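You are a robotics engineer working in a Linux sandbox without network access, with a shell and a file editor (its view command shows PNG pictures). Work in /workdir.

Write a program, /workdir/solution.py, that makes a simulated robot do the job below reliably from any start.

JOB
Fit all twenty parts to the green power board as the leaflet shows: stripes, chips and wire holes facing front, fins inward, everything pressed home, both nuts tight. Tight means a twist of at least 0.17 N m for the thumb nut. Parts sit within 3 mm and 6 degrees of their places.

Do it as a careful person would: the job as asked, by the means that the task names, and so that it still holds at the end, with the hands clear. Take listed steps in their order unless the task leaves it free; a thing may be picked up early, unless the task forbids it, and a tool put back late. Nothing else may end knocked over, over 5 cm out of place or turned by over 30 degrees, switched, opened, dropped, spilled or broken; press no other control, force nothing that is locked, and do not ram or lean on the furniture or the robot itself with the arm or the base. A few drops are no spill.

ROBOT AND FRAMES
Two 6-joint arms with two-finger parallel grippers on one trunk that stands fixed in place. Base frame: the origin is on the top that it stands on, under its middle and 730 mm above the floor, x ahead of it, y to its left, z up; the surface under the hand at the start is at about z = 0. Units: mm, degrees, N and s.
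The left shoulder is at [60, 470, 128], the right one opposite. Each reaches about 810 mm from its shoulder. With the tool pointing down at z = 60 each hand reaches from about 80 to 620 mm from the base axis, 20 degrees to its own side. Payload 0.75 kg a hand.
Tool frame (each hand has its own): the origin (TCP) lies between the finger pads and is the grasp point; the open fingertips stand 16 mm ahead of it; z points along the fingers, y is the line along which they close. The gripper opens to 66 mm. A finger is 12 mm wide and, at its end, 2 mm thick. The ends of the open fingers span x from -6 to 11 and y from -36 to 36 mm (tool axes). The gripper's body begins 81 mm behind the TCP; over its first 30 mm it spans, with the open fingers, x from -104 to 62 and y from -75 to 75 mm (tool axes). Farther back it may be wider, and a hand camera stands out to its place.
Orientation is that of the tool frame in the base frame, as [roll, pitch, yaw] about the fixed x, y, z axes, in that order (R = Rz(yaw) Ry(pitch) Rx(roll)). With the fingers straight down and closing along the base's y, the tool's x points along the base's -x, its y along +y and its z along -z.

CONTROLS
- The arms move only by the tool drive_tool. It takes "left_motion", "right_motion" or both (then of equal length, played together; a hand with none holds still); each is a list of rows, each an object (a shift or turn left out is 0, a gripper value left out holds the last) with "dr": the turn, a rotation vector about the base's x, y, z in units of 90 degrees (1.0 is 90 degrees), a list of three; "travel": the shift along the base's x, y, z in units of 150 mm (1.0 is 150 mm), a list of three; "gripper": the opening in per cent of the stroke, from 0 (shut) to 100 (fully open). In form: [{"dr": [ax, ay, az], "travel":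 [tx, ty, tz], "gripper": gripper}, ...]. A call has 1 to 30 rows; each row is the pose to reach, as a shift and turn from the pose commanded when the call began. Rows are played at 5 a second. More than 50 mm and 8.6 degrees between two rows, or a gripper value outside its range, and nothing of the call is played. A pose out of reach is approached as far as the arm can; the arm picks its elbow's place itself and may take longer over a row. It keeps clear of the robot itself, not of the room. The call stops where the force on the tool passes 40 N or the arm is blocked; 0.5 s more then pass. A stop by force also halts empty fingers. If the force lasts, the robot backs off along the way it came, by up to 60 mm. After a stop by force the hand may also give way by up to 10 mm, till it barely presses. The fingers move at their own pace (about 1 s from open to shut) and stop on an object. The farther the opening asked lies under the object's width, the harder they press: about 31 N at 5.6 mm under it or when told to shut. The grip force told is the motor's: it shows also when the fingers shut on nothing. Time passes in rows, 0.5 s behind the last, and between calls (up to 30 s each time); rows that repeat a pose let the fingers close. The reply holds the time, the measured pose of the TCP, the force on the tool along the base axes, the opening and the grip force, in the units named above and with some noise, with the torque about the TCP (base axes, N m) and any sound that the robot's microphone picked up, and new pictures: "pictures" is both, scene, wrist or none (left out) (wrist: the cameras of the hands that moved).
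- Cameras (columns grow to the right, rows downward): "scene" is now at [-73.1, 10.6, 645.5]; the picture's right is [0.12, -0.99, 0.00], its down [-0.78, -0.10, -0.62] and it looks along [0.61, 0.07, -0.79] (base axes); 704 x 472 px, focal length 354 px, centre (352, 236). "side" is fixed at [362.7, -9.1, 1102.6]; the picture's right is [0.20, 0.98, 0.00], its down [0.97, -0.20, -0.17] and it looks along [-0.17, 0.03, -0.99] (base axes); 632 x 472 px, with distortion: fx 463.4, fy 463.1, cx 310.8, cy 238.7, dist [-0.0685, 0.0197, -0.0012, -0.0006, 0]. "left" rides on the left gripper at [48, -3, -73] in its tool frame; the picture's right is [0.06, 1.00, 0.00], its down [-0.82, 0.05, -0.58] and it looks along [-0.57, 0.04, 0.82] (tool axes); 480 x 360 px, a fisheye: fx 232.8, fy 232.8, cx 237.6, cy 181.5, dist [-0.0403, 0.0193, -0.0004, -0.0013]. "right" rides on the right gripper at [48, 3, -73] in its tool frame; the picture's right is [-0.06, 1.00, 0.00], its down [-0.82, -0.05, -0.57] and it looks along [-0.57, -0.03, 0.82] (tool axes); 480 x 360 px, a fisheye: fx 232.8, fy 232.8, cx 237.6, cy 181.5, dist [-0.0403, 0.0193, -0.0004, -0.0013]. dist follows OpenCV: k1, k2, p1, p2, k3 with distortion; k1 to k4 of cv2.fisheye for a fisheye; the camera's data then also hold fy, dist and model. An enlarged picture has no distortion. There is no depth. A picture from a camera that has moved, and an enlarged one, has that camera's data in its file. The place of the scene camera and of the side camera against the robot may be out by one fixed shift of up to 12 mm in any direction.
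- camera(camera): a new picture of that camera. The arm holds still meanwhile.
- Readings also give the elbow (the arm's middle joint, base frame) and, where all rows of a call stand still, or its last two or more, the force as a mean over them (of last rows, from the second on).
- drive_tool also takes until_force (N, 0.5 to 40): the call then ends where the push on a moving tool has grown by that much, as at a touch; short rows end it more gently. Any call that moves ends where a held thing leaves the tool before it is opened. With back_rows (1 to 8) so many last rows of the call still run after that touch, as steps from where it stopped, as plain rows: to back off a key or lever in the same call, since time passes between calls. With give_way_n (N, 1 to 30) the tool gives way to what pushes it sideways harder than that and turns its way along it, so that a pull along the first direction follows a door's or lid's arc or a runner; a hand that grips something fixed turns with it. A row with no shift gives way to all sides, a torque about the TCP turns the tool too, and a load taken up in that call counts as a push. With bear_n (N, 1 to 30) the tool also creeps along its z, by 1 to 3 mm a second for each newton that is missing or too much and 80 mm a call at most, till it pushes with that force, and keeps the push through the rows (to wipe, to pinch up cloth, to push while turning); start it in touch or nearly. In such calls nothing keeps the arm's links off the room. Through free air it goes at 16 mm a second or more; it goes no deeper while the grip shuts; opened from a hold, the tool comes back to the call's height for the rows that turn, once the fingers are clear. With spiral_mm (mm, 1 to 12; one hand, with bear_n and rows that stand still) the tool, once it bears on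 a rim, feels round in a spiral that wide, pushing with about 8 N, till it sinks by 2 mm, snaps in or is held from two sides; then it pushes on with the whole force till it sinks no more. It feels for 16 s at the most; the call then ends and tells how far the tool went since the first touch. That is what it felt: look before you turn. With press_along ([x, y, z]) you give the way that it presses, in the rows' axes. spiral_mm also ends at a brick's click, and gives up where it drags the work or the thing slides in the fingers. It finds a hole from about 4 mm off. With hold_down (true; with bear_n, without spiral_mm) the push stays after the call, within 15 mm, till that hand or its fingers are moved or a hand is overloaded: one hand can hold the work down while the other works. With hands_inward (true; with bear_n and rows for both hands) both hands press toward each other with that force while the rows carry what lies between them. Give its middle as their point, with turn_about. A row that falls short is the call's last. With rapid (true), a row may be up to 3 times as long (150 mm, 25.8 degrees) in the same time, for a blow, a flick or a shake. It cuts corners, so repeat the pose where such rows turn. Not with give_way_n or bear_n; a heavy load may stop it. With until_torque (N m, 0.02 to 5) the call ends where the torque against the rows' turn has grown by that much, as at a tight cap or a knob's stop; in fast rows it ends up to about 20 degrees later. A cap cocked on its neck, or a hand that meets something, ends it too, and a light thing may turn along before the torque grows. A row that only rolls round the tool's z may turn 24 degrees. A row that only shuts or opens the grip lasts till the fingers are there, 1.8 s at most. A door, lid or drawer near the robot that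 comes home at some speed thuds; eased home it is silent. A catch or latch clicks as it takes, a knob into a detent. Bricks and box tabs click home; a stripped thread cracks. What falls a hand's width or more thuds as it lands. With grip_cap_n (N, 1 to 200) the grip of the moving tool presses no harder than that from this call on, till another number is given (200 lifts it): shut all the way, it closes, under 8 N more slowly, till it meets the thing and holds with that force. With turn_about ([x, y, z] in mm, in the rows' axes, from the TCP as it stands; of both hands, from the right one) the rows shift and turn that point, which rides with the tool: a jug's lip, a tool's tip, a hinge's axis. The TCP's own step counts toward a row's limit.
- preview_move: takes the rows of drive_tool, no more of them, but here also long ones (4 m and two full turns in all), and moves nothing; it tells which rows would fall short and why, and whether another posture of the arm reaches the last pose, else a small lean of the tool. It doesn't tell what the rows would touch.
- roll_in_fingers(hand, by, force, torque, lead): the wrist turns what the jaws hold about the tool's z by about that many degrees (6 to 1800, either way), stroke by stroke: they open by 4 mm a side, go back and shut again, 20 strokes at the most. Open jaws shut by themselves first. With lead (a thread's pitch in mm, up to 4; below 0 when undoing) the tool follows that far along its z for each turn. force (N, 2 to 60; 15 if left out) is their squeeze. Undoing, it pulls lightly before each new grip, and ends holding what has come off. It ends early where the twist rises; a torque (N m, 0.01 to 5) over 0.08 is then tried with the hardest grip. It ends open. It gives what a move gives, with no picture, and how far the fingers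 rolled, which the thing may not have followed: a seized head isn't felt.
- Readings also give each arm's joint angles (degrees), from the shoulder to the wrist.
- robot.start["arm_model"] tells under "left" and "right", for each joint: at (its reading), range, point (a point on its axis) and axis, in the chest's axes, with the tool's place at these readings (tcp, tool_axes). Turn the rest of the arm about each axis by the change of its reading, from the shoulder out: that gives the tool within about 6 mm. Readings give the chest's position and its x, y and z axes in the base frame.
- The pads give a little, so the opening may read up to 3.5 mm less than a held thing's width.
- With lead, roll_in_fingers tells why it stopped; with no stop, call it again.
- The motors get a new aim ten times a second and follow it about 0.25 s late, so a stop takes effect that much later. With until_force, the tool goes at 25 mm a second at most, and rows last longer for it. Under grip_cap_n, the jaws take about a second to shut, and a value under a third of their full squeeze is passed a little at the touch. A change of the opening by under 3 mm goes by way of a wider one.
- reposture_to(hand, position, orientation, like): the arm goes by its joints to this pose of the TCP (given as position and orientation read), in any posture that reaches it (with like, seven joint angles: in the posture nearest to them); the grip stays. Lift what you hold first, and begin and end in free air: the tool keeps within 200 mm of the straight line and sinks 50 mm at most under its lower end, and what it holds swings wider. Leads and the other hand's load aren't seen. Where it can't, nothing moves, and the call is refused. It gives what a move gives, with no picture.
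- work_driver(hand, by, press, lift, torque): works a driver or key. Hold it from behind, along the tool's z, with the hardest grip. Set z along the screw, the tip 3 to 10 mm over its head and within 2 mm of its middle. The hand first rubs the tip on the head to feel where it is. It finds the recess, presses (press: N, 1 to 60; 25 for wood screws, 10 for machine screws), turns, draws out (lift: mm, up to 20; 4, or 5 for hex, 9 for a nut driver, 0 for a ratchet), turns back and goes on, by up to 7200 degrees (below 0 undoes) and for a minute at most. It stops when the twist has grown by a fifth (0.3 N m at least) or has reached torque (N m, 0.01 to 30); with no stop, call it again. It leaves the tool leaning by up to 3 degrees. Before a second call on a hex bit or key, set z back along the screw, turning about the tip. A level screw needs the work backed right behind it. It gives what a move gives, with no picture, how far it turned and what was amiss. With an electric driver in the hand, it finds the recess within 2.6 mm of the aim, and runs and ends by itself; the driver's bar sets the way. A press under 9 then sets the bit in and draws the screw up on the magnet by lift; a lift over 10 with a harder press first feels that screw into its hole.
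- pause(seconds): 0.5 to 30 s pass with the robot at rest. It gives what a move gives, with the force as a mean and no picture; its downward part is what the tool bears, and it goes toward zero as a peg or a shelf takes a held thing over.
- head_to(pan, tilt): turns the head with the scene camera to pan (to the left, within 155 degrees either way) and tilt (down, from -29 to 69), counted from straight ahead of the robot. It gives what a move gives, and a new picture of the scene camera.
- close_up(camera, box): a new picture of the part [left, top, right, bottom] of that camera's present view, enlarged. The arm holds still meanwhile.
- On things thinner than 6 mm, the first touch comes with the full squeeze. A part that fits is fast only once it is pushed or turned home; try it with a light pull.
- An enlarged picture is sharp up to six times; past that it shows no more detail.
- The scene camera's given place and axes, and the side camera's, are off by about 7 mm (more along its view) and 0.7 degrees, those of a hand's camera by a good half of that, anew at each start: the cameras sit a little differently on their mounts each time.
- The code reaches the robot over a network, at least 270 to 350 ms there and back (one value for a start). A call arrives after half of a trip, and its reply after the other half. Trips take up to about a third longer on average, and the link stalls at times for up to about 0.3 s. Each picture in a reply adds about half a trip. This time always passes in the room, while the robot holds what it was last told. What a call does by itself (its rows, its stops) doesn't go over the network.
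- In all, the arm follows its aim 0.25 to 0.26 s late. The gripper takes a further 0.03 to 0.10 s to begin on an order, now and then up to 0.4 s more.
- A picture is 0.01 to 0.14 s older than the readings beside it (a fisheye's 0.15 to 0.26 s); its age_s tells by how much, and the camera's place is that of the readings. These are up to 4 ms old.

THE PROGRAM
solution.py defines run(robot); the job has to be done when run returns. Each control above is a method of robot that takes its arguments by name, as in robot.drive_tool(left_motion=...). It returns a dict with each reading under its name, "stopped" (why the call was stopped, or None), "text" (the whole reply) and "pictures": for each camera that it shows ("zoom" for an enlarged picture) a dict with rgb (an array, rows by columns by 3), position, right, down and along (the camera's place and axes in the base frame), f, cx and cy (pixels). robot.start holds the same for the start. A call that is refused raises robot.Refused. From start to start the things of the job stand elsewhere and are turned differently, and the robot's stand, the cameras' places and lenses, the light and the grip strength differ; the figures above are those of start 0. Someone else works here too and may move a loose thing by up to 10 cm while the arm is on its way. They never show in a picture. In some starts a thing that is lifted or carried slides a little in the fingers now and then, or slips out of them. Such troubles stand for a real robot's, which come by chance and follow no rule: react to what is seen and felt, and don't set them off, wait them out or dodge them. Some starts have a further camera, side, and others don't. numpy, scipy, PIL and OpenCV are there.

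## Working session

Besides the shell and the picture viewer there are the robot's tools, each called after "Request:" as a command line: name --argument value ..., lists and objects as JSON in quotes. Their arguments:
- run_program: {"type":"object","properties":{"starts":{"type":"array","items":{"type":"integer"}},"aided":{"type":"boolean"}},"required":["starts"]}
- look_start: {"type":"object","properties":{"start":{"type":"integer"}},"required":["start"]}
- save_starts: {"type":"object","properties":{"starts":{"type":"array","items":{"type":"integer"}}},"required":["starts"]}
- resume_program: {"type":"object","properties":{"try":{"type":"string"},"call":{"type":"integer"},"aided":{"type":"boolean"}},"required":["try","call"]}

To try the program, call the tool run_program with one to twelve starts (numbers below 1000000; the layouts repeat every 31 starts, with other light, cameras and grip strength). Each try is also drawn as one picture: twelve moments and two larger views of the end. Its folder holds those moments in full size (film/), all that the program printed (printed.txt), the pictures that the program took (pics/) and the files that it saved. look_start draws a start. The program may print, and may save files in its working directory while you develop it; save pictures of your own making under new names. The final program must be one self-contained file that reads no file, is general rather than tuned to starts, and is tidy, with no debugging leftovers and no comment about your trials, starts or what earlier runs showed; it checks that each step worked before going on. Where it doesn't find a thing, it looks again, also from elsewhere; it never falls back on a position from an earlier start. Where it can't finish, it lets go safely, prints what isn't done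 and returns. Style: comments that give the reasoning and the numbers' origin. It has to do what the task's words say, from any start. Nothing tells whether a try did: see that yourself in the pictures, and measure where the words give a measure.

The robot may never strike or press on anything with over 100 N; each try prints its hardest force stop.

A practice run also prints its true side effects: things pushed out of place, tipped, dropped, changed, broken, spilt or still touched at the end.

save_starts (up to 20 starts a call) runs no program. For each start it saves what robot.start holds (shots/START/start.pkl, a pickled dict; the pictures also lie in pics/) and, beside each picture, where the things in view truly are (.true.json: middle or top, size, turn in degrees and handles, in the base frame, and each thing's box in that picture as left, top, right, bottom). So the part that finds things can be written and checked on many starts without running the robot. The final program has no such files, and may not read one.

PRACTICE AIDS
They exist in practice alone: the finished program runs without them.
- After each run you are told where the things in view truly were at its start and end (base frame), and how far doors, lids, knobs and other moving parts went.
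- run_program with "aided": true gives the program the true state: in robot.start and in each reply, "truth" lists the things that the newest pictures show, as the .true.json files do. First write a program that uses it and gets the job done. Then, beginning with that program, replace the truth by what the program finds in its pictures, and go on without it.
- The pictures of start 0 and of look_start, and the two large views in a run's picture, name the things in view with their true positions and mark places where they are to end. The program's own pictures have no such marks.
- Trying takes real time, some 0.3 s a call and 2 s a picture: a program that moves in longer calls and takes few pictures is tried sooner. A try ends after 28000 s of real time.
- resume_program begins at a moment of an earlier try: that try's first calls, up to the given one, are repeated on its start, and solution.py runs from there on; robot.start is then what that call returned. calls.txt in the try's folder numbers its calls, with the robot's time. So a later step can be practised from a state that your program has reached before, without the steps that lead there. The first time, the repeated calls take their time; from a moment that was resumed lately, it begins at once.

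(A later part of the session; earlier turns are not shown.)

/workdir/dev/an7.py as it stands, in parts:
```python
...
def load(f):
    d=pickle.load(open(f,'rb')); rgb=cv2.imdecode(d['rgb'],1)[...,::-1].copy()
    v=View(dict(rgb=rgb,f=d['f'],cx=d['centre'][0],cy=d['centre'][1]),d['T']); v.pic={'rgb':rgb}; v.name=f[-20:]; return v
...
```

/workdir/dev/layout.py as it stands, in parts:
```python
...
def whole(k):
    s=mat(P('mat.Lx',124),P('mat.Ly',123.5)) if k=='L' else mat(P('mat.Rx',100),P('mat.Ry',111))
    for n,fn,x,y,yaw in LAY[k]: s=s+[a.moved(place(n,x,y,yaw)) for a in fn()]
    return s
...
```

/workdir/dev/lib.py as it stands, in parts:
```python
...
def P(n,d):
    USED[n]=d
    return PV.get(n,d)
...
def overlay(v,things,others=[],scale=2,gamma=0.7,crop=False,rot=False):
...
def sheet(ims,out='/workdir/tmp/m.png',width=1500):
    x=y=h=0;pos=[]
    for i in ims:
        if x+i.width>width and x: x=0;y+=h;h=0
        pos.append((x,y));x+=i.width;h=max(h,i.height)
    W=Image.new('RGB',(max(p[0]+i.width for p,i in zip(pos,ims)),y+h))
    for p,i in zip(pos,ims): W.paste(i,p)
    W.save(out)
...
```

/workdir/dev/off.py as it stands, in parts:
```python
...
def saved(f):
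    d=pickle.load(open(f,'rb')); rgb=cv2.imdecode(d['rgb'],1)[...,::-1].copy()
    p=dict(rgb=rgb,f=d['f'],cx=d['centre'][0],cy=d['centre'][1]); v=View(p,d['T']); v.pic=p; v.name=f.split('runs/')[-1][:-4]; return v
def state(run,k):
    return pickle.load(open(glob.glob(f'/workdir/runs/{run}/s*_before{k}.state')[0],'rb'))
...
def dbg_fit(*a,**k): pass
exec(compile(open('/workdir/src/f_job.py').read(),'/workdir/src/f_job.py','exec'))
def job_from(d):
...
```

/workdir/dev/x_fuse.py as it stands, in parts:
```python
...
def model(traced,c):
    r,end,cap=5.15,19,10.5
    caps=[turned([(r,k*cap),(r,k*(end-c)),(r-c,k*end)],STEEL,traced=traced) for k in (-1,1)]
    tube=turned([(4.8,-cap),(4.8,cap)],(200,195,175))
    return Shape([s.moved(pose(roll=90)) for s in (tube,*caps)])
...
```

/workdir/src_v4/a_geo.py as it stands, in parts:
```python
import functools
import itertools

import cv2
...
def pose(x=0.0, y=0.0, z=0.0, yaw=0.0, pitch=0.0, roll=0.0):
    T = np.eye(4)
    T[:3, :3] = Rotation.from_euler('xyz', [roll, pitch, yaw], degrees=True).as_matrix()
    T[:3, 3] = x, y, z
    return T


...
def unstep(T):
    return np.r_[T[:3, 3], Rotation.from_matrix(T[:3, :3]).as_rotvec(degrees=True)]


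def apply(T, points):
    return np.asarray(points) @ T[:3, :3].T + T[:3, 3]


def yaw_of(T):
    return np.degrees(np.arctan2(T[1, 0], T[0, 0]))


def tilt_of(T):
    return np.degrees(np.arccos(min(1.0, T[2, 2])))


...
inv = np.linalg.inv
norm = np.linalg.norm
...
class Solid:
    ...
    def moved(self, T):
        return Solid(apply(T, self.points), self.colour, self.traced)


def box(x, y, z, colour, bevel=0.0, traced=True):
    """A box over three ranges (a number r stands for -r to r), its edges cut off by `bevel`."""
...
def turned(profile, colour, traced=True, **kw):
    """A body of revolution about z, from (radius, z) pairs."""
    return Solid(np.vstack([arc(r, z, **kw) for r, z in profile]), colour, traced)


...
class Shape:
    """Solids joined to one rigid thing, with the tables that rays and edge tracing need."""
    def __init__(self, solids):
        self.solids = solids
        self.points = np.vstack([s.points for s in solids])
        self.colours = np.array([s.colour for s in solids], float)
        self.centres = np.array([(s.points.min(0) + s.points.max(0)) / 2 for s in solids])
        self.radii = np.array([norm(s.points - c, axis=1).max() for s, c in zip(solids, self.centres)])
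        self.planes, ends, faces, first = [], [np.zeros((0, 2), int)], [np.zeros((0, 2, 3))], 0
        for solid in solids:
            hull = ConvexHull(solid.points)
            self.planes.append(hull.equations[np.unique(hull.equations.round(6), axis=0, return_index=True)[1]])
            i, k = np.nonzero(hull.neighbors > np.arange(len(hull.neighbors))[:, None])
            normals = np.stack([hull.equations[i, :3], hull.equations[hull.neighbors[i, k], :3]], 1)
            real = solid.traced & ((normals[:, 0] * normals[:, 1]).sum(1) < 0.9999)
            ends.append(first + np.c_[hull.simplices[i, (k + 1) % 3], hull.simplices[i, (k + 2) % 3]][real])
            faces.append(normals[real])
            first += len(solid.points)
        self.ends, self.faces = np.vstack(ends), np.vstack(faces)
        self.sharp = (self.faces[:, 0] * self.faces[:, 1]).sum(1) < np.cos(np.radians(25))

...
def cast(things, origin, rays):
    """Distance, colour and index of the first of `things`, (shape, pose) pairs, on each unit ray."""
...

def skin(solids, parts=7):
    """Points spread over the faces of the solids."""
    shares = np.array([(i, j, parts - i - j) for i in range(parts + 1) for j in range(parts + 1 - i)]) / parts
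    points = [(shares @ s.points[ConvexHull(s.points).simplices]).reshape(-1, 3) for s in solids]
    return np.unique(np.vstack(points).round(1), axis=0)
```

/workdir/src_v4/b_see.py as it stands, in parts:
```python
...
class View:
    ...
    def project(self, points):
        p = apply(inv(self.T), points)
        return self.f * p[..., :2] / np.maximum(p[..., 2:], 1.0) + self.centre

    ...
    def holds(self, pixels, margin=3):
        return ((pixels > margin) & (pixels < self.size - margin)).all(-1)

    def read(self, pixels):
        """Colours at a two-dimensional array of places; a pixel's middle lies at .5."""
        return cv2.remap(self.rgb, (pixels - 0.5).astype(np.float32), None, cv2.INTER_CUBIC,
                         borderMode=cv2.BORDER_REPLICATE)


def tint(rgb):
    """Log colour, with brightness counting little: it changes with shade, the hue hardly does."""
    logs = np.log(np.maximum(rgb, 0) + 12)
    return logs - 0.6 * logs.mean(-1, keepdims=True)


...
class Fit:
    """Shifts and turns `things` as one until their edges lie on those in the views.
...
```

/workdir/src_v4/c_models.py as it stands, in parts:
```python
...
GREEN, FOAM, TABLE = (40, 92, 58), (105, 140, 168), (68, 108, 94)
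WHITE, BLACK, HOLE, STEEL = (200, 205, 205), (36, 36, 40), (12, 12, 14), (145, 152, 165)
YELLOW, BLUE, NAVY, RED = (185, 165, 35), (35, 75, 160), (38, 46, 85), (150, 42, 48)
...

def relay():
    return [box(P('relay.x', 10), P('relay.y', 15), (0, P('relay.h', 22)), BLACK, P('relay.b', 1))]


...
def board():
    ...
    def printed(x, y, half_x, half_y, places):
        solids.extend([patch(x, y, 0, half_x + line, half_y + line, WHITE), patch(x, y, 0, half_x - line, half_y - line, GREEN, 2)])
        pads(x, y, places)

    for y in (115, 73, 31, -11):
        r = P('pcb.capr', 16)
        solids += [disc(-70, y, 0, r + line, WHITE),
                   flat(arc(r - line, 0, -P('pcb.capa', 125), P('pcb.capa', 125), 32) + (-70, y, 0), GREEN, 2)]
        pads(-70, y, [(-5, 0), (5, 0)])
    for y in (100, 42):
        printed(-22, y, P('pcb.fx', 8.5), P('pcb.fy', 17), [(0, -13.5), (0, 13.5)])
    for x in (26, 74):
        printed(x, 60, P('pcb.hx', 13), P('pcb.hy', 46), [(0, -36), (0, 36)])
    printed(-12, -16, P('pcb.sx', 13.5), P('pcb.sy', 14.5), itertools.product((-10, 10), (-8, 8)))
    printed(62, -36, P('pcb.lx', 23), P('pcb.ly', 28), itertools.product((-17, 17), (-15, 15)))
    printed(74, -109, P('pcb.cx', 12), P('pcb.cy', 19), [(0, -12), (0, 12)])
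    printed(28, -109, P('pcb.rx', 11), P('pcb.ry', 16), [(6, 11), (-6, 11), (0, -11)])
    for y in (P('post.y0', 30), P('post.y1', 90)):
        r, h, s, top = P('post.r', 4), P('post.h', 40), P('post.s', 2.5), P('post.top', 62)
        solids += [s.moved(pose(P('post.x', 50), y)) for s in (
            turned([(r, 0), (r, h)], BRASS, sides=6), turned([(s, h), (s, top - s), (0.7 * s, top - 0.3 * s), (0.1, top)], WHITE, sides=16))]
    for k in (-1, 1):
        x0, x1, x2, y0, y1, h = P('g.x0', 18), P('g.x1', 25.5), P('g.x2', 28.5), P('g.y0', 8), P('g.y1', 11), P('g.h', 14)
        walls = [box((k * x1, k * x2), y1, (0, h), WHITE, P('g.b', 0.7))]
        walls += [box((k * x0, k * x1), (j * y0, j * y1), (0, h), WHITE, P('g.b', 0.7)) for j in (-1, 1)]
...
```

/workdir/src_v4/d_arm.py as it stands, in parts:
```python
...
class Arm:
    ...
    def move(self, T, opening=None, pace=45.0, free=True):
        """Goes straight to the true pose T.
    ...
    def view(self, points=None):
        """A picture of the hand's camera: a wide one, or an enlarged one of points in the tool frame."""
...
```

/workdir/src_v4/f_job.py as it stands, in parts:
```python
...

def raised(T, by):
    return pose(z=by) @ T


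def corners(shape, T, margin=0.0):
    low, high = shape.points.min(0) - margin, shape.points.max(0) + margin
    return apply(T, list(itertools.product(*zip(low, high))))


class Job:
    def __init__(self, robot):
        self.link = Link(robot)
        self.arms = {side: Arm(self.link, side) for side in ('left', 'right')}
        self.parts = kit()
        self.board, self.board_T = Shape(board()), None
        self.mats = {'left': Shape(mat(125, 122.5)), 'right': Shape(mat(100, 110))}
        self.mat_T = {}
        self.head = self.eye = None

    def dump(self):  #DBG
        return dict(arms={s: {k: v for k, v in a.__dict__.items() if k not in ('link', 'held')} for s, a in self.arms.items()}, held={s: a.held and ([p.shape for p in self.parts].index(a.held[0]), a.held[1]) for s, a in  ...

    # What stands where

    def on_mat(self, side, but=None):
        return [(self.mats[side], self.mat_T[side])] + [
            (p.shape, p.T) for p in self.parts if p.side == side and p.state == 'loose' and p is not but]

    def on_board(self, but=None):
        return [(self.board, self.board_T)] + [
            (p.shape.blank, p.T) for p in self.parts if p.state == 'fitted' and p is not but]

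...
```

View /workdir/tmp/m.png

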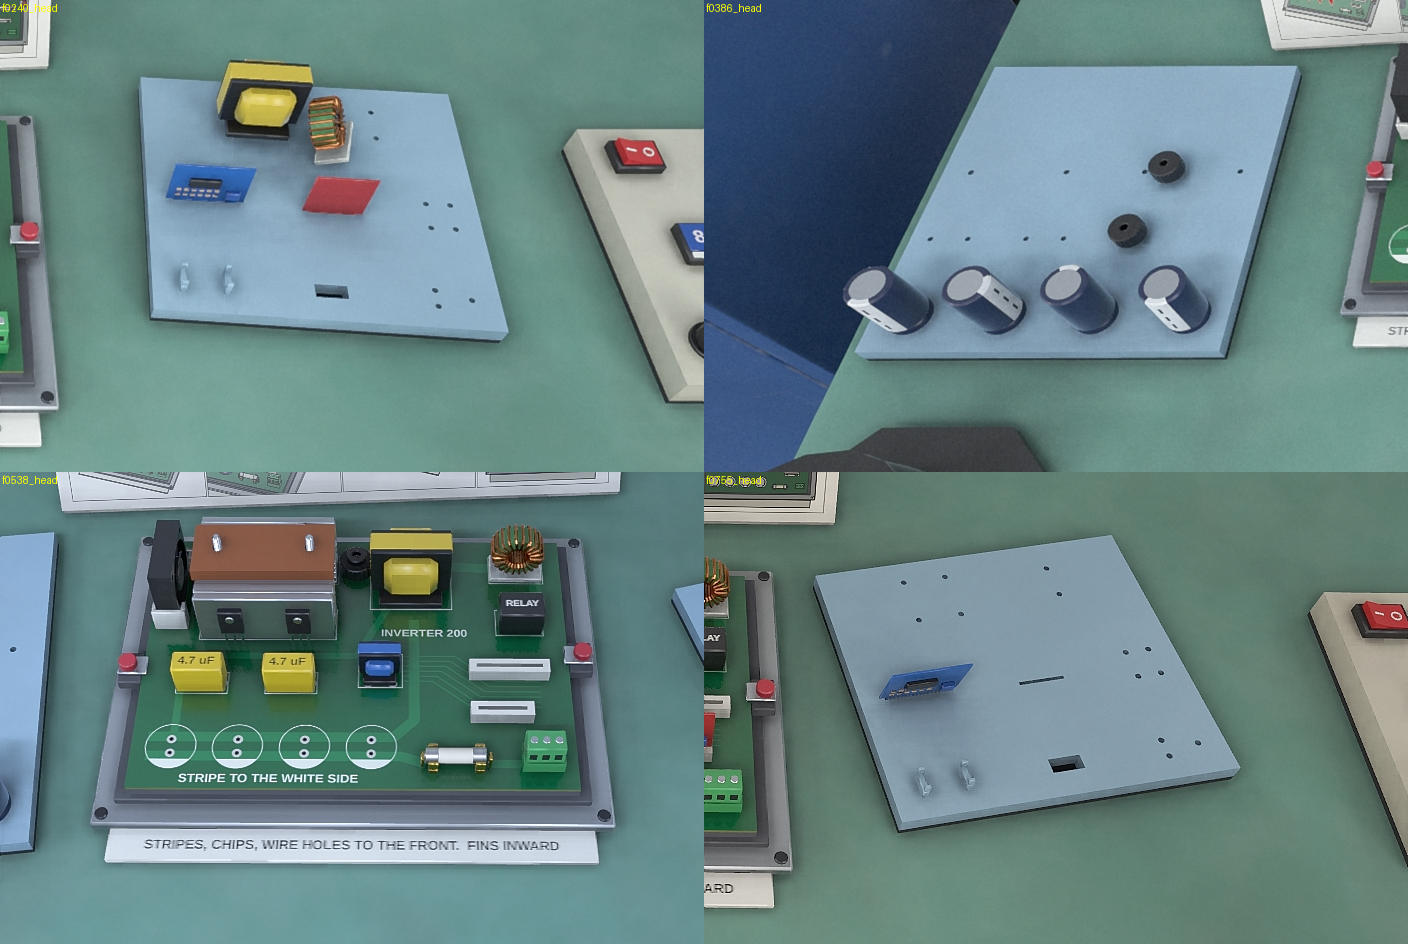

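```bash
cd /workdir; python - <<'E'
import re
s=open('src/a_geo.py').read()
s=s.replace("import functools\nimport itertools\n","import collections\nimport functools\nimport heapq\nimport itertools\n")
s=s.replace('''def yaw_of(T):''','''def raised(T, by):
    return pose(z=by) @ T


def yaw_of(T):''')
s=s.replace('''def tilt_of(T):
    return np.degrees(np.arccos(min(1.0, T[2, 2])))
''','''def angle_between(A, B):
    return norm(unstep(inv(A) @ B)[3:])
''')
s=s.replace('''        self.colours = np.array([s.colour for s in solids], float)
''','''        self.middle = (self.points.min(0) + self.points.max(0)) / 2
        self.radius = norm(self.points - self.middle, axis=1).max()
        self.colours = np.array([s.colour for s in solids], float)
''')
s=s.replace('''def skin(solids''','''def corners(shape, T, margin=0.0):
    low, high = shape.points.min(0) - margin, shape.points.max(0) + margin
    return apply(T, list(itertools.product(*zip(low, high))))


def ways_to_lie(shape):
    """Poses with the thing's middle over the origin and its lowest point at z = 0, and whether it
    would rest so by itself. They lie about 25 degrees apart, since it may also lean on something."""
    faces = ConvexHull(shape.points - shape.middle).equations
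    feet = -faces[:, 3:] * faces[:, :3]
    rests = faces[(feet @ faces[:, :3].T + faces[:, 3]).max(1) < 0.3]
    others = np.random.default_rng(0).normal(size=(600, 3))
    kept, ways = np.zeros((0, 3)), []
    for k, down in enumerate([*rests[np.argsort(-rests[:, 3]), :3], *others / norm(others, axis=1)[:, None]]):
        if (kept @ down < np.cos(np.radians(22))).all():
            kept = np.vstack([kept, down])
            across = np.cross(down, np.eye(3)[np.argmin(np.abs(down))])
            T = np.eye(4)
            T[:3, :3] = across / norm(across), np.cross(across, down) / norm(across), -down
            T = T @ pose(*-shape.middle)
            ways.append((raised(T, -apply(T, shape.points)[:, 2].min()), k < len(rests)))
    return ways


def skin(solids''')
open('src/a_geo.py','w').write(s)

s=open('src/b_see.py').read()
s+='''

class Surprise:
    """Which of a grid of pixels look more like a lost thing than like the `known` things.

    `before` is an earlier view from the same place and the things that have left it since; it
    explains what has no model. `gain` holds one map for each of the thing's colours.
    """

    def __init__(self, view, pixels, shape, known, before=None):
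        eye, self.rays = view.T[:3, 3], view.rays(pixels.reshape(-1, 2))
        self.distance, expected, _ = cast(known, eye, self.rays)
        seen = tint(view.read(pixels)).reshape(-1, 3)
        plain = (expected == FOAM).all(1) | (expected == GREEN).all(1)
        seen -= np.nanmedian((seen - tint(expected))[plain if plain.sum() > 200 else slice(None)], 0)
        unlike = np.nan_to_num(norm(seen - tint(expected), axis=1), nan=1.0)
        if before:
            earlier, gone = before
            change = seen - tint(earlier.read(earlier.project(eye + 500 * self.rays).reshape(pixels.shape))).reshape(-1, 3)
            change = norm(change - np.median(change, 0), axis=1)
            unlike = np.where(cast(gone, eye, self.rays)[2] >= 0, unlike, np.minimum(unlike, change))
        self.palette = np.unique(shape.colours, axis=0)
        misfit = norm(seen[:, None] - tint(self.palette), axis=2)
        gain = np.minimum(unlike, 0.5)[:, None] - np.minimum(misfit, 0.5)
        self.gain = (gain * view.holds(pixels, 0).reshape(-1, 1)).reshape(*pixels.shape[:2], -1)


def spots(view, shape, known, before=None, count=5):
    """The points on the known things in front of which the lost thing is likeliest seen."""
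    pixels = np.stack(np.meshgrid(*(np.arange(1.0, size, 2) for size in view.size)), -1)
    surprise = Surprise(view, pixels, shape, known, before)
    points = (view.T[:3, 3] + surprise.rays * np.minimum(surprise.distance, 1e4)[:, None]).reshape(*pixels.shape[:2], 3)
    radius = shape.radius * view.f / np.median(surprise.distance) / 2
    gain = np.maximum(surprise.gain.max(2), -0.1) * np.isfinite(surprise.distance).reshape(pixels.shape[:2])
    gain = cv2.GaussianBlur(gain, (0, 0), 0.3 * radius)
    for _ in range(count):
        i, j = np.unravel_index(np.argmax(gain), gain.shape)
        if gain[i, j] < 0.03:
            return
        yield points[i, j]
        gain[norm(pixels - pixels[i, j], axis=2) < 3 * radius] = 0


def guesses(view, shape, ways, spot, ground, known, before=None, count=8):
    """The likeliest poses of a thing seen in front of the point `spot` that lies at the height `ground`.

    Each way to lie is drawn at every 15 degrees and shifted over the picture.
    """
    eye, half, shift = view.T[:3, 3], 15, 13
    centre = view.project(spot)

    def on_ray(pixel, height):
        ray = view.rays(pixel[None])[0]
        return eye + ray * (height - eye[2]) / ray[2]

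    def grid(n):
        return centre + grain * np.stack(np.meshgrid(*[np.arange(-n, n + 1)] * 2), -1)

    distance = norm(on_ray(centre, ground + 12) - eye)
    grain = 1.15 * shape.radius * view.f / distance / half
    surprise = Surprise(view, grid(half + shift), shape, known, before)
    # A known thing that stands in front may hide it.
    hidden = (surprise.distance < distance - shape.radius / 2).reshape(*surprise.gain.shape[:2], 1)
    gain = np.where(hidden, np.maximum(surprise.gain, 0), surprise.gain)
    windows = np.lib.stride_tricks.sliding_window_view(gain, (2 * half + 1, 2 * half + 1), (0, 1))
    windows, rays, found = windows.reshape((2 * shift + 1) ** 2, -1), view.rays(grid(half).reshape(-1, 2)), []
    for (way, rests), yaw in itertools.product(ways, range(0, 360, 15)):
        height = ground + apply(way, shape.middle)[2]
        colour = cast([(shape, pose(*on_ray(centre, height)[:2], ground, yaw) @ way)], eye, rays)[1]
        scores = windows @ (colour == surprise.palette[:, None]).all(2).ravel()
        pixel = grid(shift).reshape(-1, 2)[np.argmax(scores)]
        found.append((scores.max() * (1.0 if rests else 0.92), pose(*on_ray(pixel, height)[:2], ground, yaw) @ way))
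    best = []
    for _, T in sorted(found, key=lambda f: -f[0])[:300]:
        # Of poses that differ little, or only by the thing's own likeness to itself, the first will do.
        if len(best) < count and all(unlikeness(shape, T, other) > 0.12 * shape.radius for other in best):
            best.append(T)
    return best


def unlikeness(shape, A, B):
    """How far the corners of a thing's solids at pose A lie from the nearest of their colour at pose B."""
    groups = [np.vstack([s.points for s in shape.solids if s.colour == colour]) for colour in {s.colour for s in shape.solids}]
    return max(cdist(apply(A, points), apply(B, points)).min(1).mean() for points in groups)
'''
open('src/b_see.py','w').write(s)

s=open('src/c_models.py').read()
s=s.replace('''def relay():''','''# Where the pins of each kind of part stand, and so its holes in the board.
PINS = {'relay': [(6, 11), (-6, 11), (0, -11)], 'film': [(0, -13.5), (0, 13.5)], 'striped': [(-5, 0), (5, 0)],
        'small': list(itertools.product((-10, 10), (-8, 8))), 'large': list(itertools.product((-17, 17), (-15, 15))),
        'choke': [(0, -12), (0, 12)], 'sink': [(0, -36), (0, 36)]}


def pins(kind):
    return [turned([(P('pin.r', 1.1), 0), (P('pin.r', 1.1), -5), (0.4, -6)], STEEL, sides=16).moved(pose(x, y)) for x, y in PINS[kind]]


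def tongue(half_x, half_y, colour):
    return [box(half_x, half_y, (-8, 0), colour)]


def relay():''')
s=s.replace("[(-5, 0), (5, 0)])\n    for y in (100","PINS['striped'])\n    for y in (100")
s=s.replace("P('pcb.fy', 17), [(0, -13.5), (0, 13.5)])","P('pcb.fy', 17), PINS['film'])")
s=s.replace("P('pcb.hy', 46), [(0, -36), (0, 36)])","P('pcb.hy', 46), PINS['sink'])")
s=s.replace("P('pcb.sy', 14.5), itertools.product((-10, 10), (-8, 8)))","P('pcb.sy', 14.5), PINS['small'])")
s=s.replace("P('pcb.ly', 28), itertools.product((-17, 17), (-15, 15)))","P('pcb.ly', 28), PINS['large'])")
s=s.replace("P('pcb.cy', 19), [(0, -12), (0, 12)])","P('pcb.cy', 19), PINS['choke'])")
s=s.replace("P('pcb.ry', 16), [(6, 11), (-6, 11), (0, -11)])","P('pcb.ry', 16), PINS['relay'])")
s+='''

def table():
    """As much of its top as the hands reach, in the base frame."""
    return [box((60, 640), 600, (-20, 0), TABLE, traced=False)]
'''
open('src/c_models.py','w').write(s)

s=open('src/f_job.py').read()
a=s.index('def raised'); b=s.index('class Job')
open('src/f_job.py','w').write(s[:a]+s[b:])
E
cd dev; cat > loc.py <<'E'
from off import *
import time
WH={6:pins('choke'),7:pins('large'),12:[],19:tongue(0.87,21,BLUE)}
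def test(s,k,nref,nnow,lost):
    run=f'/workdir/runs/028_start{s}/'
    d=pickle.load(open(sorted(f for f in glob.glob(run+'s*_head.state') if int(f.split('/s')[-1][:4])>=nnow)[0],'rb'))
    job=job_from(d); j0=job_from(state(f'028_start{s}',0))
    for i in lost: job.parts[i].state='lost'
    part=job.parts[k]; whole=Shape(part.shape.solids+WH[k])
    known=job.on_board()+job.on_mat('left')+job.on_mat('right')+[(Shape(table()),np.eye(4))]
    v=saved(run+f'f{nnow:04d}_head.pkl'); ref=saved(run+f'f{nref:04d}_head.pkl')
    gone=[(p.shape,p.T) for p,q in zip(j0.parts,job.parts) if q.state!='loose']
    t=time.time(); sp=list(spots(v,whole,known,(ref,gone))); print(part.name,'spots',np.array(sp).round().tolist(),'%.1fs'%(time.time()-t))
    ways=ways_to_lie(whole); print(' ways',len(ways),sum(w[1] for w in ways))
    t=time.time(); G=guesses(v,whole,ways,sp[0],sp[0][2] if sp[0][2]<23 else 22,known,(ref,gone)); print(' guesses %.1fs'%(time.time()-t))
    fits=[]
    for T in G:
        f=Fit([v],[(whole,T)],known,pose(*apply(T,whole.middle)),[2,2,2,7,7,7]); fits.append((f.score,f,T))
        print('  q%.2f n%d s%.0f'%(f.quality,f.count,f.score),f.step,'up',(f.move@T)[2,:3])
    _,f,T=max(fits,key=lambda x:x[0])
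    return overlay(v,[(whole,f.move@T)],known,scale=4,crop=True)
sheet([test(36,6,22,220,[6]),test(36,7,22,240,[6,7]),test(34,12,20,386,[12]),test(39,12,21,538,[12]),test(32,19,22,755,[19])],width=1500)
E
python loc.py
```

```text
ring choke spots [[460.0, -300.0, 14.0]] 0.2s
 ways 49 10
 guesses 1.5s
  q0.65 n191 s78 [ 2.76 -0.45  0.36 -1.62 -6.91  2.  ] up [0.52 0.57 0.63]
  q0.66 n194 s81 [ 1.01  0.89 -0.02 -1.63  6.25 -8.55] up [-0.55  0.11  0.83]
  q0.78 n208 s103 [-0.44 -0.86 -0.65 -6.61  1.89 -2.31] up [-0.62 -0.    0.79]
  q0.71 n189 s82 [  0.98  -0.33  -0.47  -3.74 -17.56   1.83] up [ 0.51 -0.31  0.8 ]
  q0.62 n188 s75 [ 1.37 -2.15  0.45  0.68  2.6   6.45] up [-0.62  0.43  0.66]
  q0.72 n181 s83 [ 1.69 -1.13  1.22  1.47 -7.75  5.71] up [-0.57  0.29  0.77]
  q0.75 n167 s82 [ 0.03 -0.82  0.27  1.23 -7.97 -9.9 ] up [-0.59  0.27  0.76]
  q0.41 n200 s48 [-0.03 -2.43  2.12  4.13 -1.91  1.82] up [-0.39  0.79  0.48]
large transformer spots [[489.0, -275.0, 14.0]] 0.2s
 ways 47 14
 guesses 0.9s
  q0.85 n271 s149 [ 1.18 -0.11  0.17 -0.11 -0.69 -5.02] up [-0.01  0.    1.  ]
  q0.89 n272 s151 [ 1.34 -0.23 -0.32 -0.16 -0.02  9.92] up [-0.  0.  1.]
  q0.45 n210 s51 [  2.28  -0.02   0.73   2.28 -17.39   8.  ] up [-0.47 -0.1  -0.88]
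  q0.67 n218 s81 [-1.12  0.28  2.84  1.14  1.54 -4.81] up [-0.03  1.   -0.02]
  q0.34 n195 s45 [ 0.72  0.42  0.61  5.62 -6.74 -7.21] up [-0.62 -0.1  -0.78]
  q0.51 n262 s82 [-3.08  1.3  -3.32  1.15 -4.3   7.79] up [-0.73 -0.05  0.69]
  q0.79 n276 s131 [  7.06  -1.82  -2.67  -6.36 -22.78  -5.86] up [ 0.01 -0.    1.  ]
  q0.28 n182 s31 [ 1.78  2.83 -0.64  2.77 -3.56  0.97] up [-0.68 -0.07 -0.73]
right thumb nut spots [[361.0, 390.0, 14.0], [359.0, 371.0, 14.0]] 0.1s
 ways 52 21
 guesses 0.8s
  q1.00 n40 s25 [ 0.37 -0.11  0.08  0.82  0.76 -0.08] up [0.01 0.01 1.  ]
  q1.00 n31 s19 [ 0.32 -0.02  0.22  0.37 -0.35 -0.46] up [-0.01  0.01 -1.  ]
  q1.00 n27 s16 [ 0.17  0.49  0.29 -2.06  1.95 -1.73] up [-0.95  0.32 -0.05]
  q1.00 n27 s16 [ 0.27 -0.05  0.08 -1.87  0.99  6.43] up [-0.95  0.3  -0.03]
  q1.00 n23 s13 [ 0.45  0.34  0.35 -2.58  1.26 -7.34] up [-0.95  0.31 -0.05]
  q0.96 n28 s13 [ 0.03  0.39  0.2  -1.89  2.92  9.36] up [-0.95  0.31 -0.06]
  q0.92 n26 s11 [ 0.14  0.84  0.84 -6.52  0.56 -2.48] up [-0.95  0.3  -0.11]
  q0.90 n31 s14 [ 0.37  0.32  0.82  0.19 10.72  0.66] up [-0.93  0.32 -0.19]
right thumb nut spots [[439.0, 31.0, 22.0], [405.0, 145.0, 49.0], [410.0, 13.0, 33.0], [376.0, -78.0, 31.0], [410.0, -31.0, 42.0]] 0.2s
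 ways 52 21
 guesses 0.7s
  q0.00 n0 s0 [0. 0. 0. 0. 0. 0.] up [-0.95  0.32  0.  ]
  q0.71 n17 s5 [ 0.47 -0.34  0.44 -6.17  4.    2.24] up [0.37 0.83 0.42]
  q0.00 n0 s0 [0. 0. 0. 0. 0. 0.] up [-0.95  0.32  0.  ]
  q0.56 n18 s5 [-0.2  -0.32 -0.2  -0.89 -3.22 -3.14] up [ 0.85  0.03 -0.52]
  q0.00 n0 s0 [0. 0. 0. 0. 0. 0.] up [-0.91  0.11 -0.4 ]
  q0.61 n23 s6 [ 1.15 -1.49  0.97 -2.98 -0.79  2.23] up [-0.06 -0.9  -0.42]
  q0.67 n18 s4 [-0.51  1.56 -0.28 -2.22  3.32 -0.02] up [0.37 0.8  0.47]
  q0.00 n0 s0 [0. 0. 0. 0. 0. 0.] up [0.36 0.77 0.53]
blue card spots [[387.0, -194.0, 14.0]] 0.1s
 ways 49 2
 guesses 0.6s
  q0.81 n64 s33 [-1.67 -0.06 -0.69  0.8   2.73  6.83] up [-0.32 -0.94  0.1 ]
  q0.58 n92 s36 [-0.43 -0.17  0.2  -2.23  5.18  2.79] up [0.33 0.93 0.16]
  q0.84 n70 s39 [ -1.64  -1.21  -0.65 -11.15   1.52   2.79] up [0.7 0.5 0.5]
  q0.79 n61 s34 [ 0.32  2.41 -0.51 -2.55 -0.07  6.31] up [-0.32  0.94 -0.11]
  q0.91 n109 s68 [-0.04 -0.63 -0.38  2.53  2.84  8.99] up [ 0.28 -0.04  0.96]
  q0.70 n70 s30 [ -1.53   1.69  -1.18 -10.68   0.16   0.39] up [-0.33 -0.94 -0.12]
  q0.95 n107 s69 [-0.19 -0.52 -0.21  2.53  3.23 -5.83] up [ 0.28 -0.04  0.96]
  q0.78 n83 s45 [ -0.08  -0.32   0.06 -12.55  -4.01  -6.17] up [-0.28 -0.08  0.96]
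```

View /workdir/tmp/m.png

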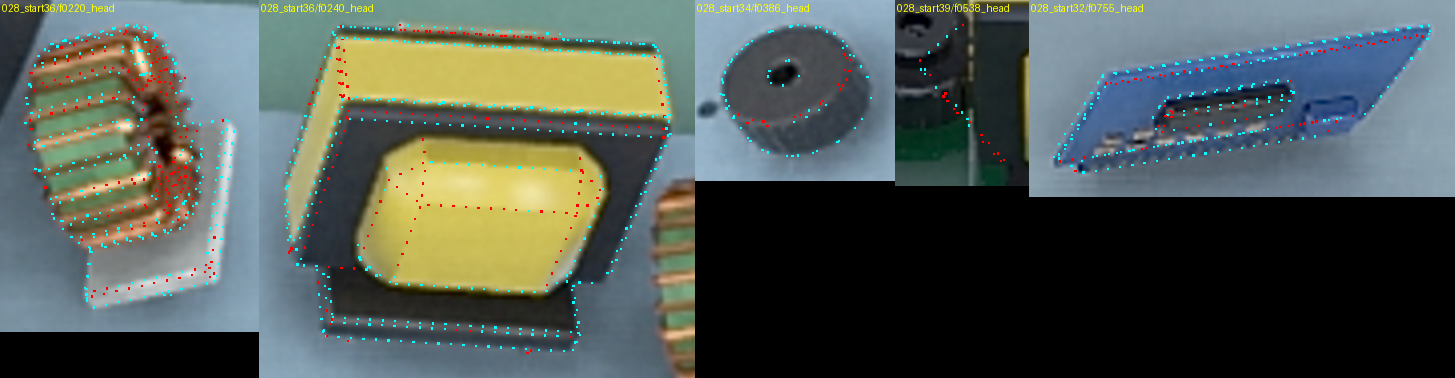

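```bash
cd /workdir; wc -l src/*.py build.py exp/full.py; cat build.py; cat exp/full.py; cat src/a_geo.py
```

```text
  196 src/a_geo.py
  310 src/b_see.py
  209 src/c_models.py
  334 src/d_arm.py
   68 src/e_kit.py
  333 src/f_job.py
   32 src/z_dbg.py
   30 build.py
   41 exp/full.py
 1553 total
"""build.py [main file] [state file]: writes solution.py (dev build keeps #DBG lines)."""
import sys, re, json, pickle, base64, zlib, os
PV=json.load(open('/workdir/dev/params.json'))
def bake(s):
    def f(m):
        v=PV.get(m.group(1),float(m.group(2))); v=round(v,2); return str(int(v)) if v==int(v) else str(v)
    return re.sub(r"P\('([\w.]+)', (-?[\d.]+)\)",f,s)
main=sys.argv[1]
parts=[open(f'/workdir/src/{n}.py').read() for n in ('a_geo','b_see','c_models','d_arm','e_kit','f_job','z_dbg')]
s=bake('\n\n'.join(parts))
if len(sys.argv)>2:
    s+='''

def restore(robot):
    import base64, zlib
    d = _pk.loads(zlib.decompress(base64.b64decode(%r)))
    job = Job.__new__(Job); job.link = Link(robot); job.parts = kit(); job.board = Shape(board())
    job.mats = {'left': Shape(mat(125, 122.5)), 'right': Shape(mat(100, 110))}
    job.__dict__.update(d['rest']); job.arms = {}; DBG.n = d['n']
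    for p, st in zip(job.parts, d['parts']): p.T, p.state = st[:2]
    for side, v in d['arms'].items():
        a = job.arms[side] = Arm.__new__(Arm); a.__dict__.update(v); a.link = job.link
        if 'sag' not in v: a.sag, a.sags, a.adrift = USUAL_SAG, [], False
        h = d['held'][side]; a.held = h and (job.parts[h[0]].shape, h[1])
        if h: job.parts[h[0]].planned = inv(h[1])
    return job
''' % base64.b64encode(zlib.compress(open(sys.argv[2],'rb').read())).decode()
s+='\n\n'+open(main).read()
open('/workdir/solution.py','w').write(s)
compile(s,'solution.py','exec')
def snapshots(job):
    for arm in job.arms.values(): job.park(arm)
    for T in (job.mat_T['left'], job.board_T, job.mat_T['right']):
        v = job.head_view(apply(pose(*T[:2, 3]), [(x, y, 0) for x in (-190, 190) for y in (-200, 200)]))
        _pk.dump(dict(T=v.T, f=v.f, centre=v.centre, traces=[], borne=None, rgb=cv2.imencode('.png', v.raw[..., ::-1])[1]), open(f'f{DBG.n:04d}_head.pkl', 'wb'))
    dbg_state('head', job)


def run(robot):
    job = Job(robot)
    job.survey()
    snapshots(job)
    seen, side = set(), None
    for k, part in enumerate(job.parts):
        arm = job.arms[part.side]
        if side and side != part.side:
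            job.park(job.arms[side])
        side = part.side
        dbg_state(f'before{k}', job)
        for attempt in range(3):
            try:
                if side not in seen:
                    job.first_bearings(arm); seen.add(side)
                job.pick(part)
                job.bring(part)
                job.insert(part)
                if part.stop:
                    job.screw(part)
                job.let_go(part)
            except Trouble as e:
                note('TROUBLE', part.name, e); print('TROUBLE', DBG.n, part.name, e)
                if 'came along' in str(e): continue
                job.link.call('camera', camera=side)
                job.rise(arm)
                if arm.get('opening') > 0.3 and arm.get('gripper_force') > 5:
                    arm.move(pose(170, 60 if side == 'left' else -60, 130) @ DOWN); arm.move(pose(170, 60 if side == 'left' else -60, 50) @ DOWN); arm.grip(60)
                arm.held = None
                if part.state != 'fitted': part.state = 'lost'
                snapshots(job)
            break
    snapshots(job)
import collections
import functools
import heapq
import itertools

import cv2
import numpy as np
from scipy.spatial import ConvexHull
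from scipy.spatial.distance import cdist
from scipy.spatial.transform import Rotation


# ------------------------------------------------------------------------------------------------
# Poses are 4 x 4 matrices, in millimetres. Angles are in degrees unless a name says otherwise.
# ------------------------------------------------------------------------------------------------

def pose(x=0.0, y=0.0, z=0.0, yaw=0.0, pitch=0.0, roll=0.0):
    T = np.eye(4)
    T[:3, :3] = Rotation.from_euler('xyz', [roll, pitch, yaw], degrees=True).as_matrix()
    T[:3, 3] = x, y, z
    return T


def step(d):
    """The pose of a shift d[:3] and a rotation vector d[3:]."""
    T = np.eye(4)
    T[:3, :3] = Rotation.from_rotvec(d[3:], degrees=True).as_matrix()
    T[:3, 3] = d[:3]
    return T


def unstep(T):
    return np.r_[T[:3, 3], Rotation.from_matrix(T[:3, :3]).as_rotvec(degrees=True)]


def apply(T, points):
    return np.asarray(points) @ T[:3, :3].T + T[:3, 3]


def raised(T, by):
    return pose(z=by) @ T


def yaw_of(T):
    return np.degrees(np.arctan2(T[1, 0], T[0, 0]))


def angle_between(A, B):
    return norm(unstep(inv(A) @ B)[3:])


def wrap(angle, period=360.0):
    return (angle + period / 2) % period - period / 2


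inv = np.linalg.inv
norm = np.linalg.norm


# ------------------------------------------------------------------------------------------------
# Things are modelled as coloured convex solids; prints and holes are very flat solids on top.
# ------------------------------------------------------------------------------------------------

class Solid:
    """The convex hull of some points. One that isn't `traced` only hides what lies behind it."""

    def __init__(self, points, colour, traced=True):
        self.points, self.colour, self.traced = np.asarray(points, float), colour, traced

    def moved(self, T):
        return Solid(apply(T, self.points), self.colour, self.traced)


def box(x, y, z, colour, bevel=0.0, traced=True):
    """A box over three ranges (a number r stands for -r to r), its edges cut off by `bevel`."""
    spans = np.array([(-s, s) if np.isscalar(s) else s for s in (x, y, z)], float)
    middle, half = spans.mean(1), np.abs(spans[:, 1] - spans[:, 0]) / 2
    corners = np.array(list(itertools.product((-1, 1), repeat=3)))
    cuts = 1 - np.eye(3) if bevel else np.zeros((1, 3))
    return Solid(np.vstack([middle + corners * (half - bevel * c) for c in cuts]), colour, traced)


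def arc(radius, z, start=0.0, end=360.0, sides=48):
    a = np.radians(np.linspace(start, end, sides, endpoint=end - start < 360))
    return np.c_[radius * np.cos(a), radius * np.sin(a), np.full(sides, z)]


def turned(profile, colour, traced=True, **kw):
    """A body of revolution about z, from (radius, z) pairs."""
    return Solid(np.vstack([arc(r, z, **kw) for r, z in profile]), colour, traced)


def flat(outline, colour, layer=1):
    """A print on a level face: a pyramid so low that only its rim shows as an edge."""
    rim = np.asarray(outline, float) + (0, 0, 0.004 * layer)
    return Solid(np.vstack([rim, rim.mean(0) + (0, 0, 0.003)]), colour)


def disc(x, y, z, radius, colour, layer=1):
    return flat(arc(radius, z, sides=32) + (x, y, 0), colour, layer)


def patch(x, y, z, half_x, half_y, colour, layer=1):
    return flat([(x + i * half_x, y + j * half_y, z) for i in (-1, 1) for j in (-1, 1)], colour, layer)


class Shape:
    """Solids joined to one rigid thing, with the tables that rays and edge tracing need."""

    def __init__(self, solids):
        self.solids = solids
        self.points = np.vstack([s.points for s in solids])
        self.middle = (self.points.min(0) + self.points.max(0)) / 2
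        self.radius = norm(self.points - self.middle, axis=1).max()
        self.colours = np.array([s.colour for s in solids], float)
        self.centres = np.array([(s.points.min(0) + s.points.max(0)) / 2 for s in solids])
        self.radii = np.array([norm(s.points - c, axis=1).max() for s, c in zip(solids, self.centres)])
        self.planes, ends, faces, first = [], [np.zeros((0, 2), int)], [np.zeros((0, 2, 3))], 0
        for solid in solids:
            hull = ConvexHull(solid.points)
            self.planes.append(hull.equations[np.unique(hull.equations.round(6), axis=0, return_index=True)[1]])
            i, k = np.nonzero(hull.neighbors > np.arange(len(hull.neighbors))[:, None])
            normals = np.stack([hull.equations[i, :3], hull.equations[hull.neighbors[i, k], :3]], 1)
            real = solid.traced & ((normals[:, 0] * normals[:, 1]).sum(1) < 0.9999)
            ends.append(first + np.c_[hull.simplices[i, (k + 1) % 3], hull.simplices[i, (k + 2) % 3]][real])
            faces.append(normals[real])
            first += len(solid.points)
        self.ends, self.faces = np.vstack(ends), np.vstack(faces)
        self.sharp = (self.faces[:, 0] * self.faces[:, 1]).sum(1) < np.cos(np.radians(25))

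    def blank(self):
        """The same thing without edges to trace."""
        return Shape([Solid(s.points, s.colour, False) for s in self.solids])


def cast(things, origin, rays):
    """Distance, colour and index of the first of `things`, (shape, pose) pairs, on each unit ray."""
    distance = np.full(len(rays), np.inf)
    colour, which = np.full((len(rays), 3), np.nan), np.full(len(rays), -1)
    for index, (shape, T) in enumerate(things):
        o, d = apply(inv(T), origin), rays @ T[:3, :3]
        centres = shape.centres - o
        passes = (centres ** 2).sum(1)[:, None] - (centres @ d.T) ** 2 < shape.radii[:, None] ** 2
        for k in np.nonzero(passes.any(1))[0]:
            near, planes = np.nonzero(passes[k])[0], shape.planes[k]
            slope = d[near] @ planes[:, :3].T
            t = -(planes[:, :3] @ o + planes[:, 3]) / np.where(slope == 0, 1e-12, slope)
            enter, leave = np.where(slope < 0, t, 0).max(1), np.where(slope >= 0, t, np.inf).min(1)
            hit = (enter < leave) & (enter < distance[near])
            distance[near[hit]], colour[near[hit]], which[near[hit]] = enter[hit], shape.colours[k], index
    return distance, colour, which


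def gap(points, things):
    """The least distance of the points from `things`, rather too small than too large."""
    least = 30.0
    for shape, T in things:
        local = apply(inv(T), points)
        for k in np.nonzero(cdist(shape.centres, local).min(1) < shape.radii + least)[0]:
            planes, own = shape.planes[k], shape.solids[k].points
            from_box = norm(local - np.clip(local, own.min(0), own.max(0)), axis=1)
            from_faces = (local @ planes[:, :3].T + planes[:, 3]).max(1)
            least = min(least, np.where(from_box > 0, np.maximum(from_box, from_faces), from_faces).min())
    return least


def corners(shape, T, margin=0.0):
    low, high = shape.points.min(0) - margin, shape.points.max(0) + margin
    return apply(T, list(itertools.product(*zip(low, high))))


def ways_to_lie(shape):
    """Poses with the thing's middle over the origin and its lowest point at z = 0, and whether it
    would rest so by itself. They lie about 25 degrees apart, since it may also lean on something."""
    faces = ConvexHull(shape.points - shape.middle).equations
    feet = -faces[:, 3:] * faces[:, :3]
    rests = faces[(feet @ faces[:, :3].T + faces[:, 3]).max(1) < 0.3]
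    others = np.random.default_rng(0).normal(size=(600, 3))
    kept, ways = np.zeros((0, 3)), []
    for k, down in enumerate([*rests[np.argsort(-rests[:, 3]), :3], *others / norm(others, axis=1)[:, None]]):
        if (kept @ down < np.cos(np.radians(22))).all():
            kept = np.vstack([kept, down])
            across = np.cross(down, np.eye(3)[np.argmin(np.abs(down))])
            T = np.eye(4)
            T[:3, :3] = across / norm(across), np.cross(across, down) / norm(across), -down
            T = T @ pose(*-shape.middle)
            ways.append((raised(T, -apply(T, shape.points)[:, 2].min()), k < len(rests)))
    return ways


def skin(solids, parts=7):
    """Points spread over the faces of the solids."""
    shares = np.array([(i, j, parts - i - j) for i in range(parts + 1) for j in range(parts + 1 - i)]) / parts
    points = [(shares @ s.points[ConvexHull(s.points).simplices]).reshape(-1, 3) for s in solids]
    return np.unique(np.vstack(points).round(1), axis=0)
```

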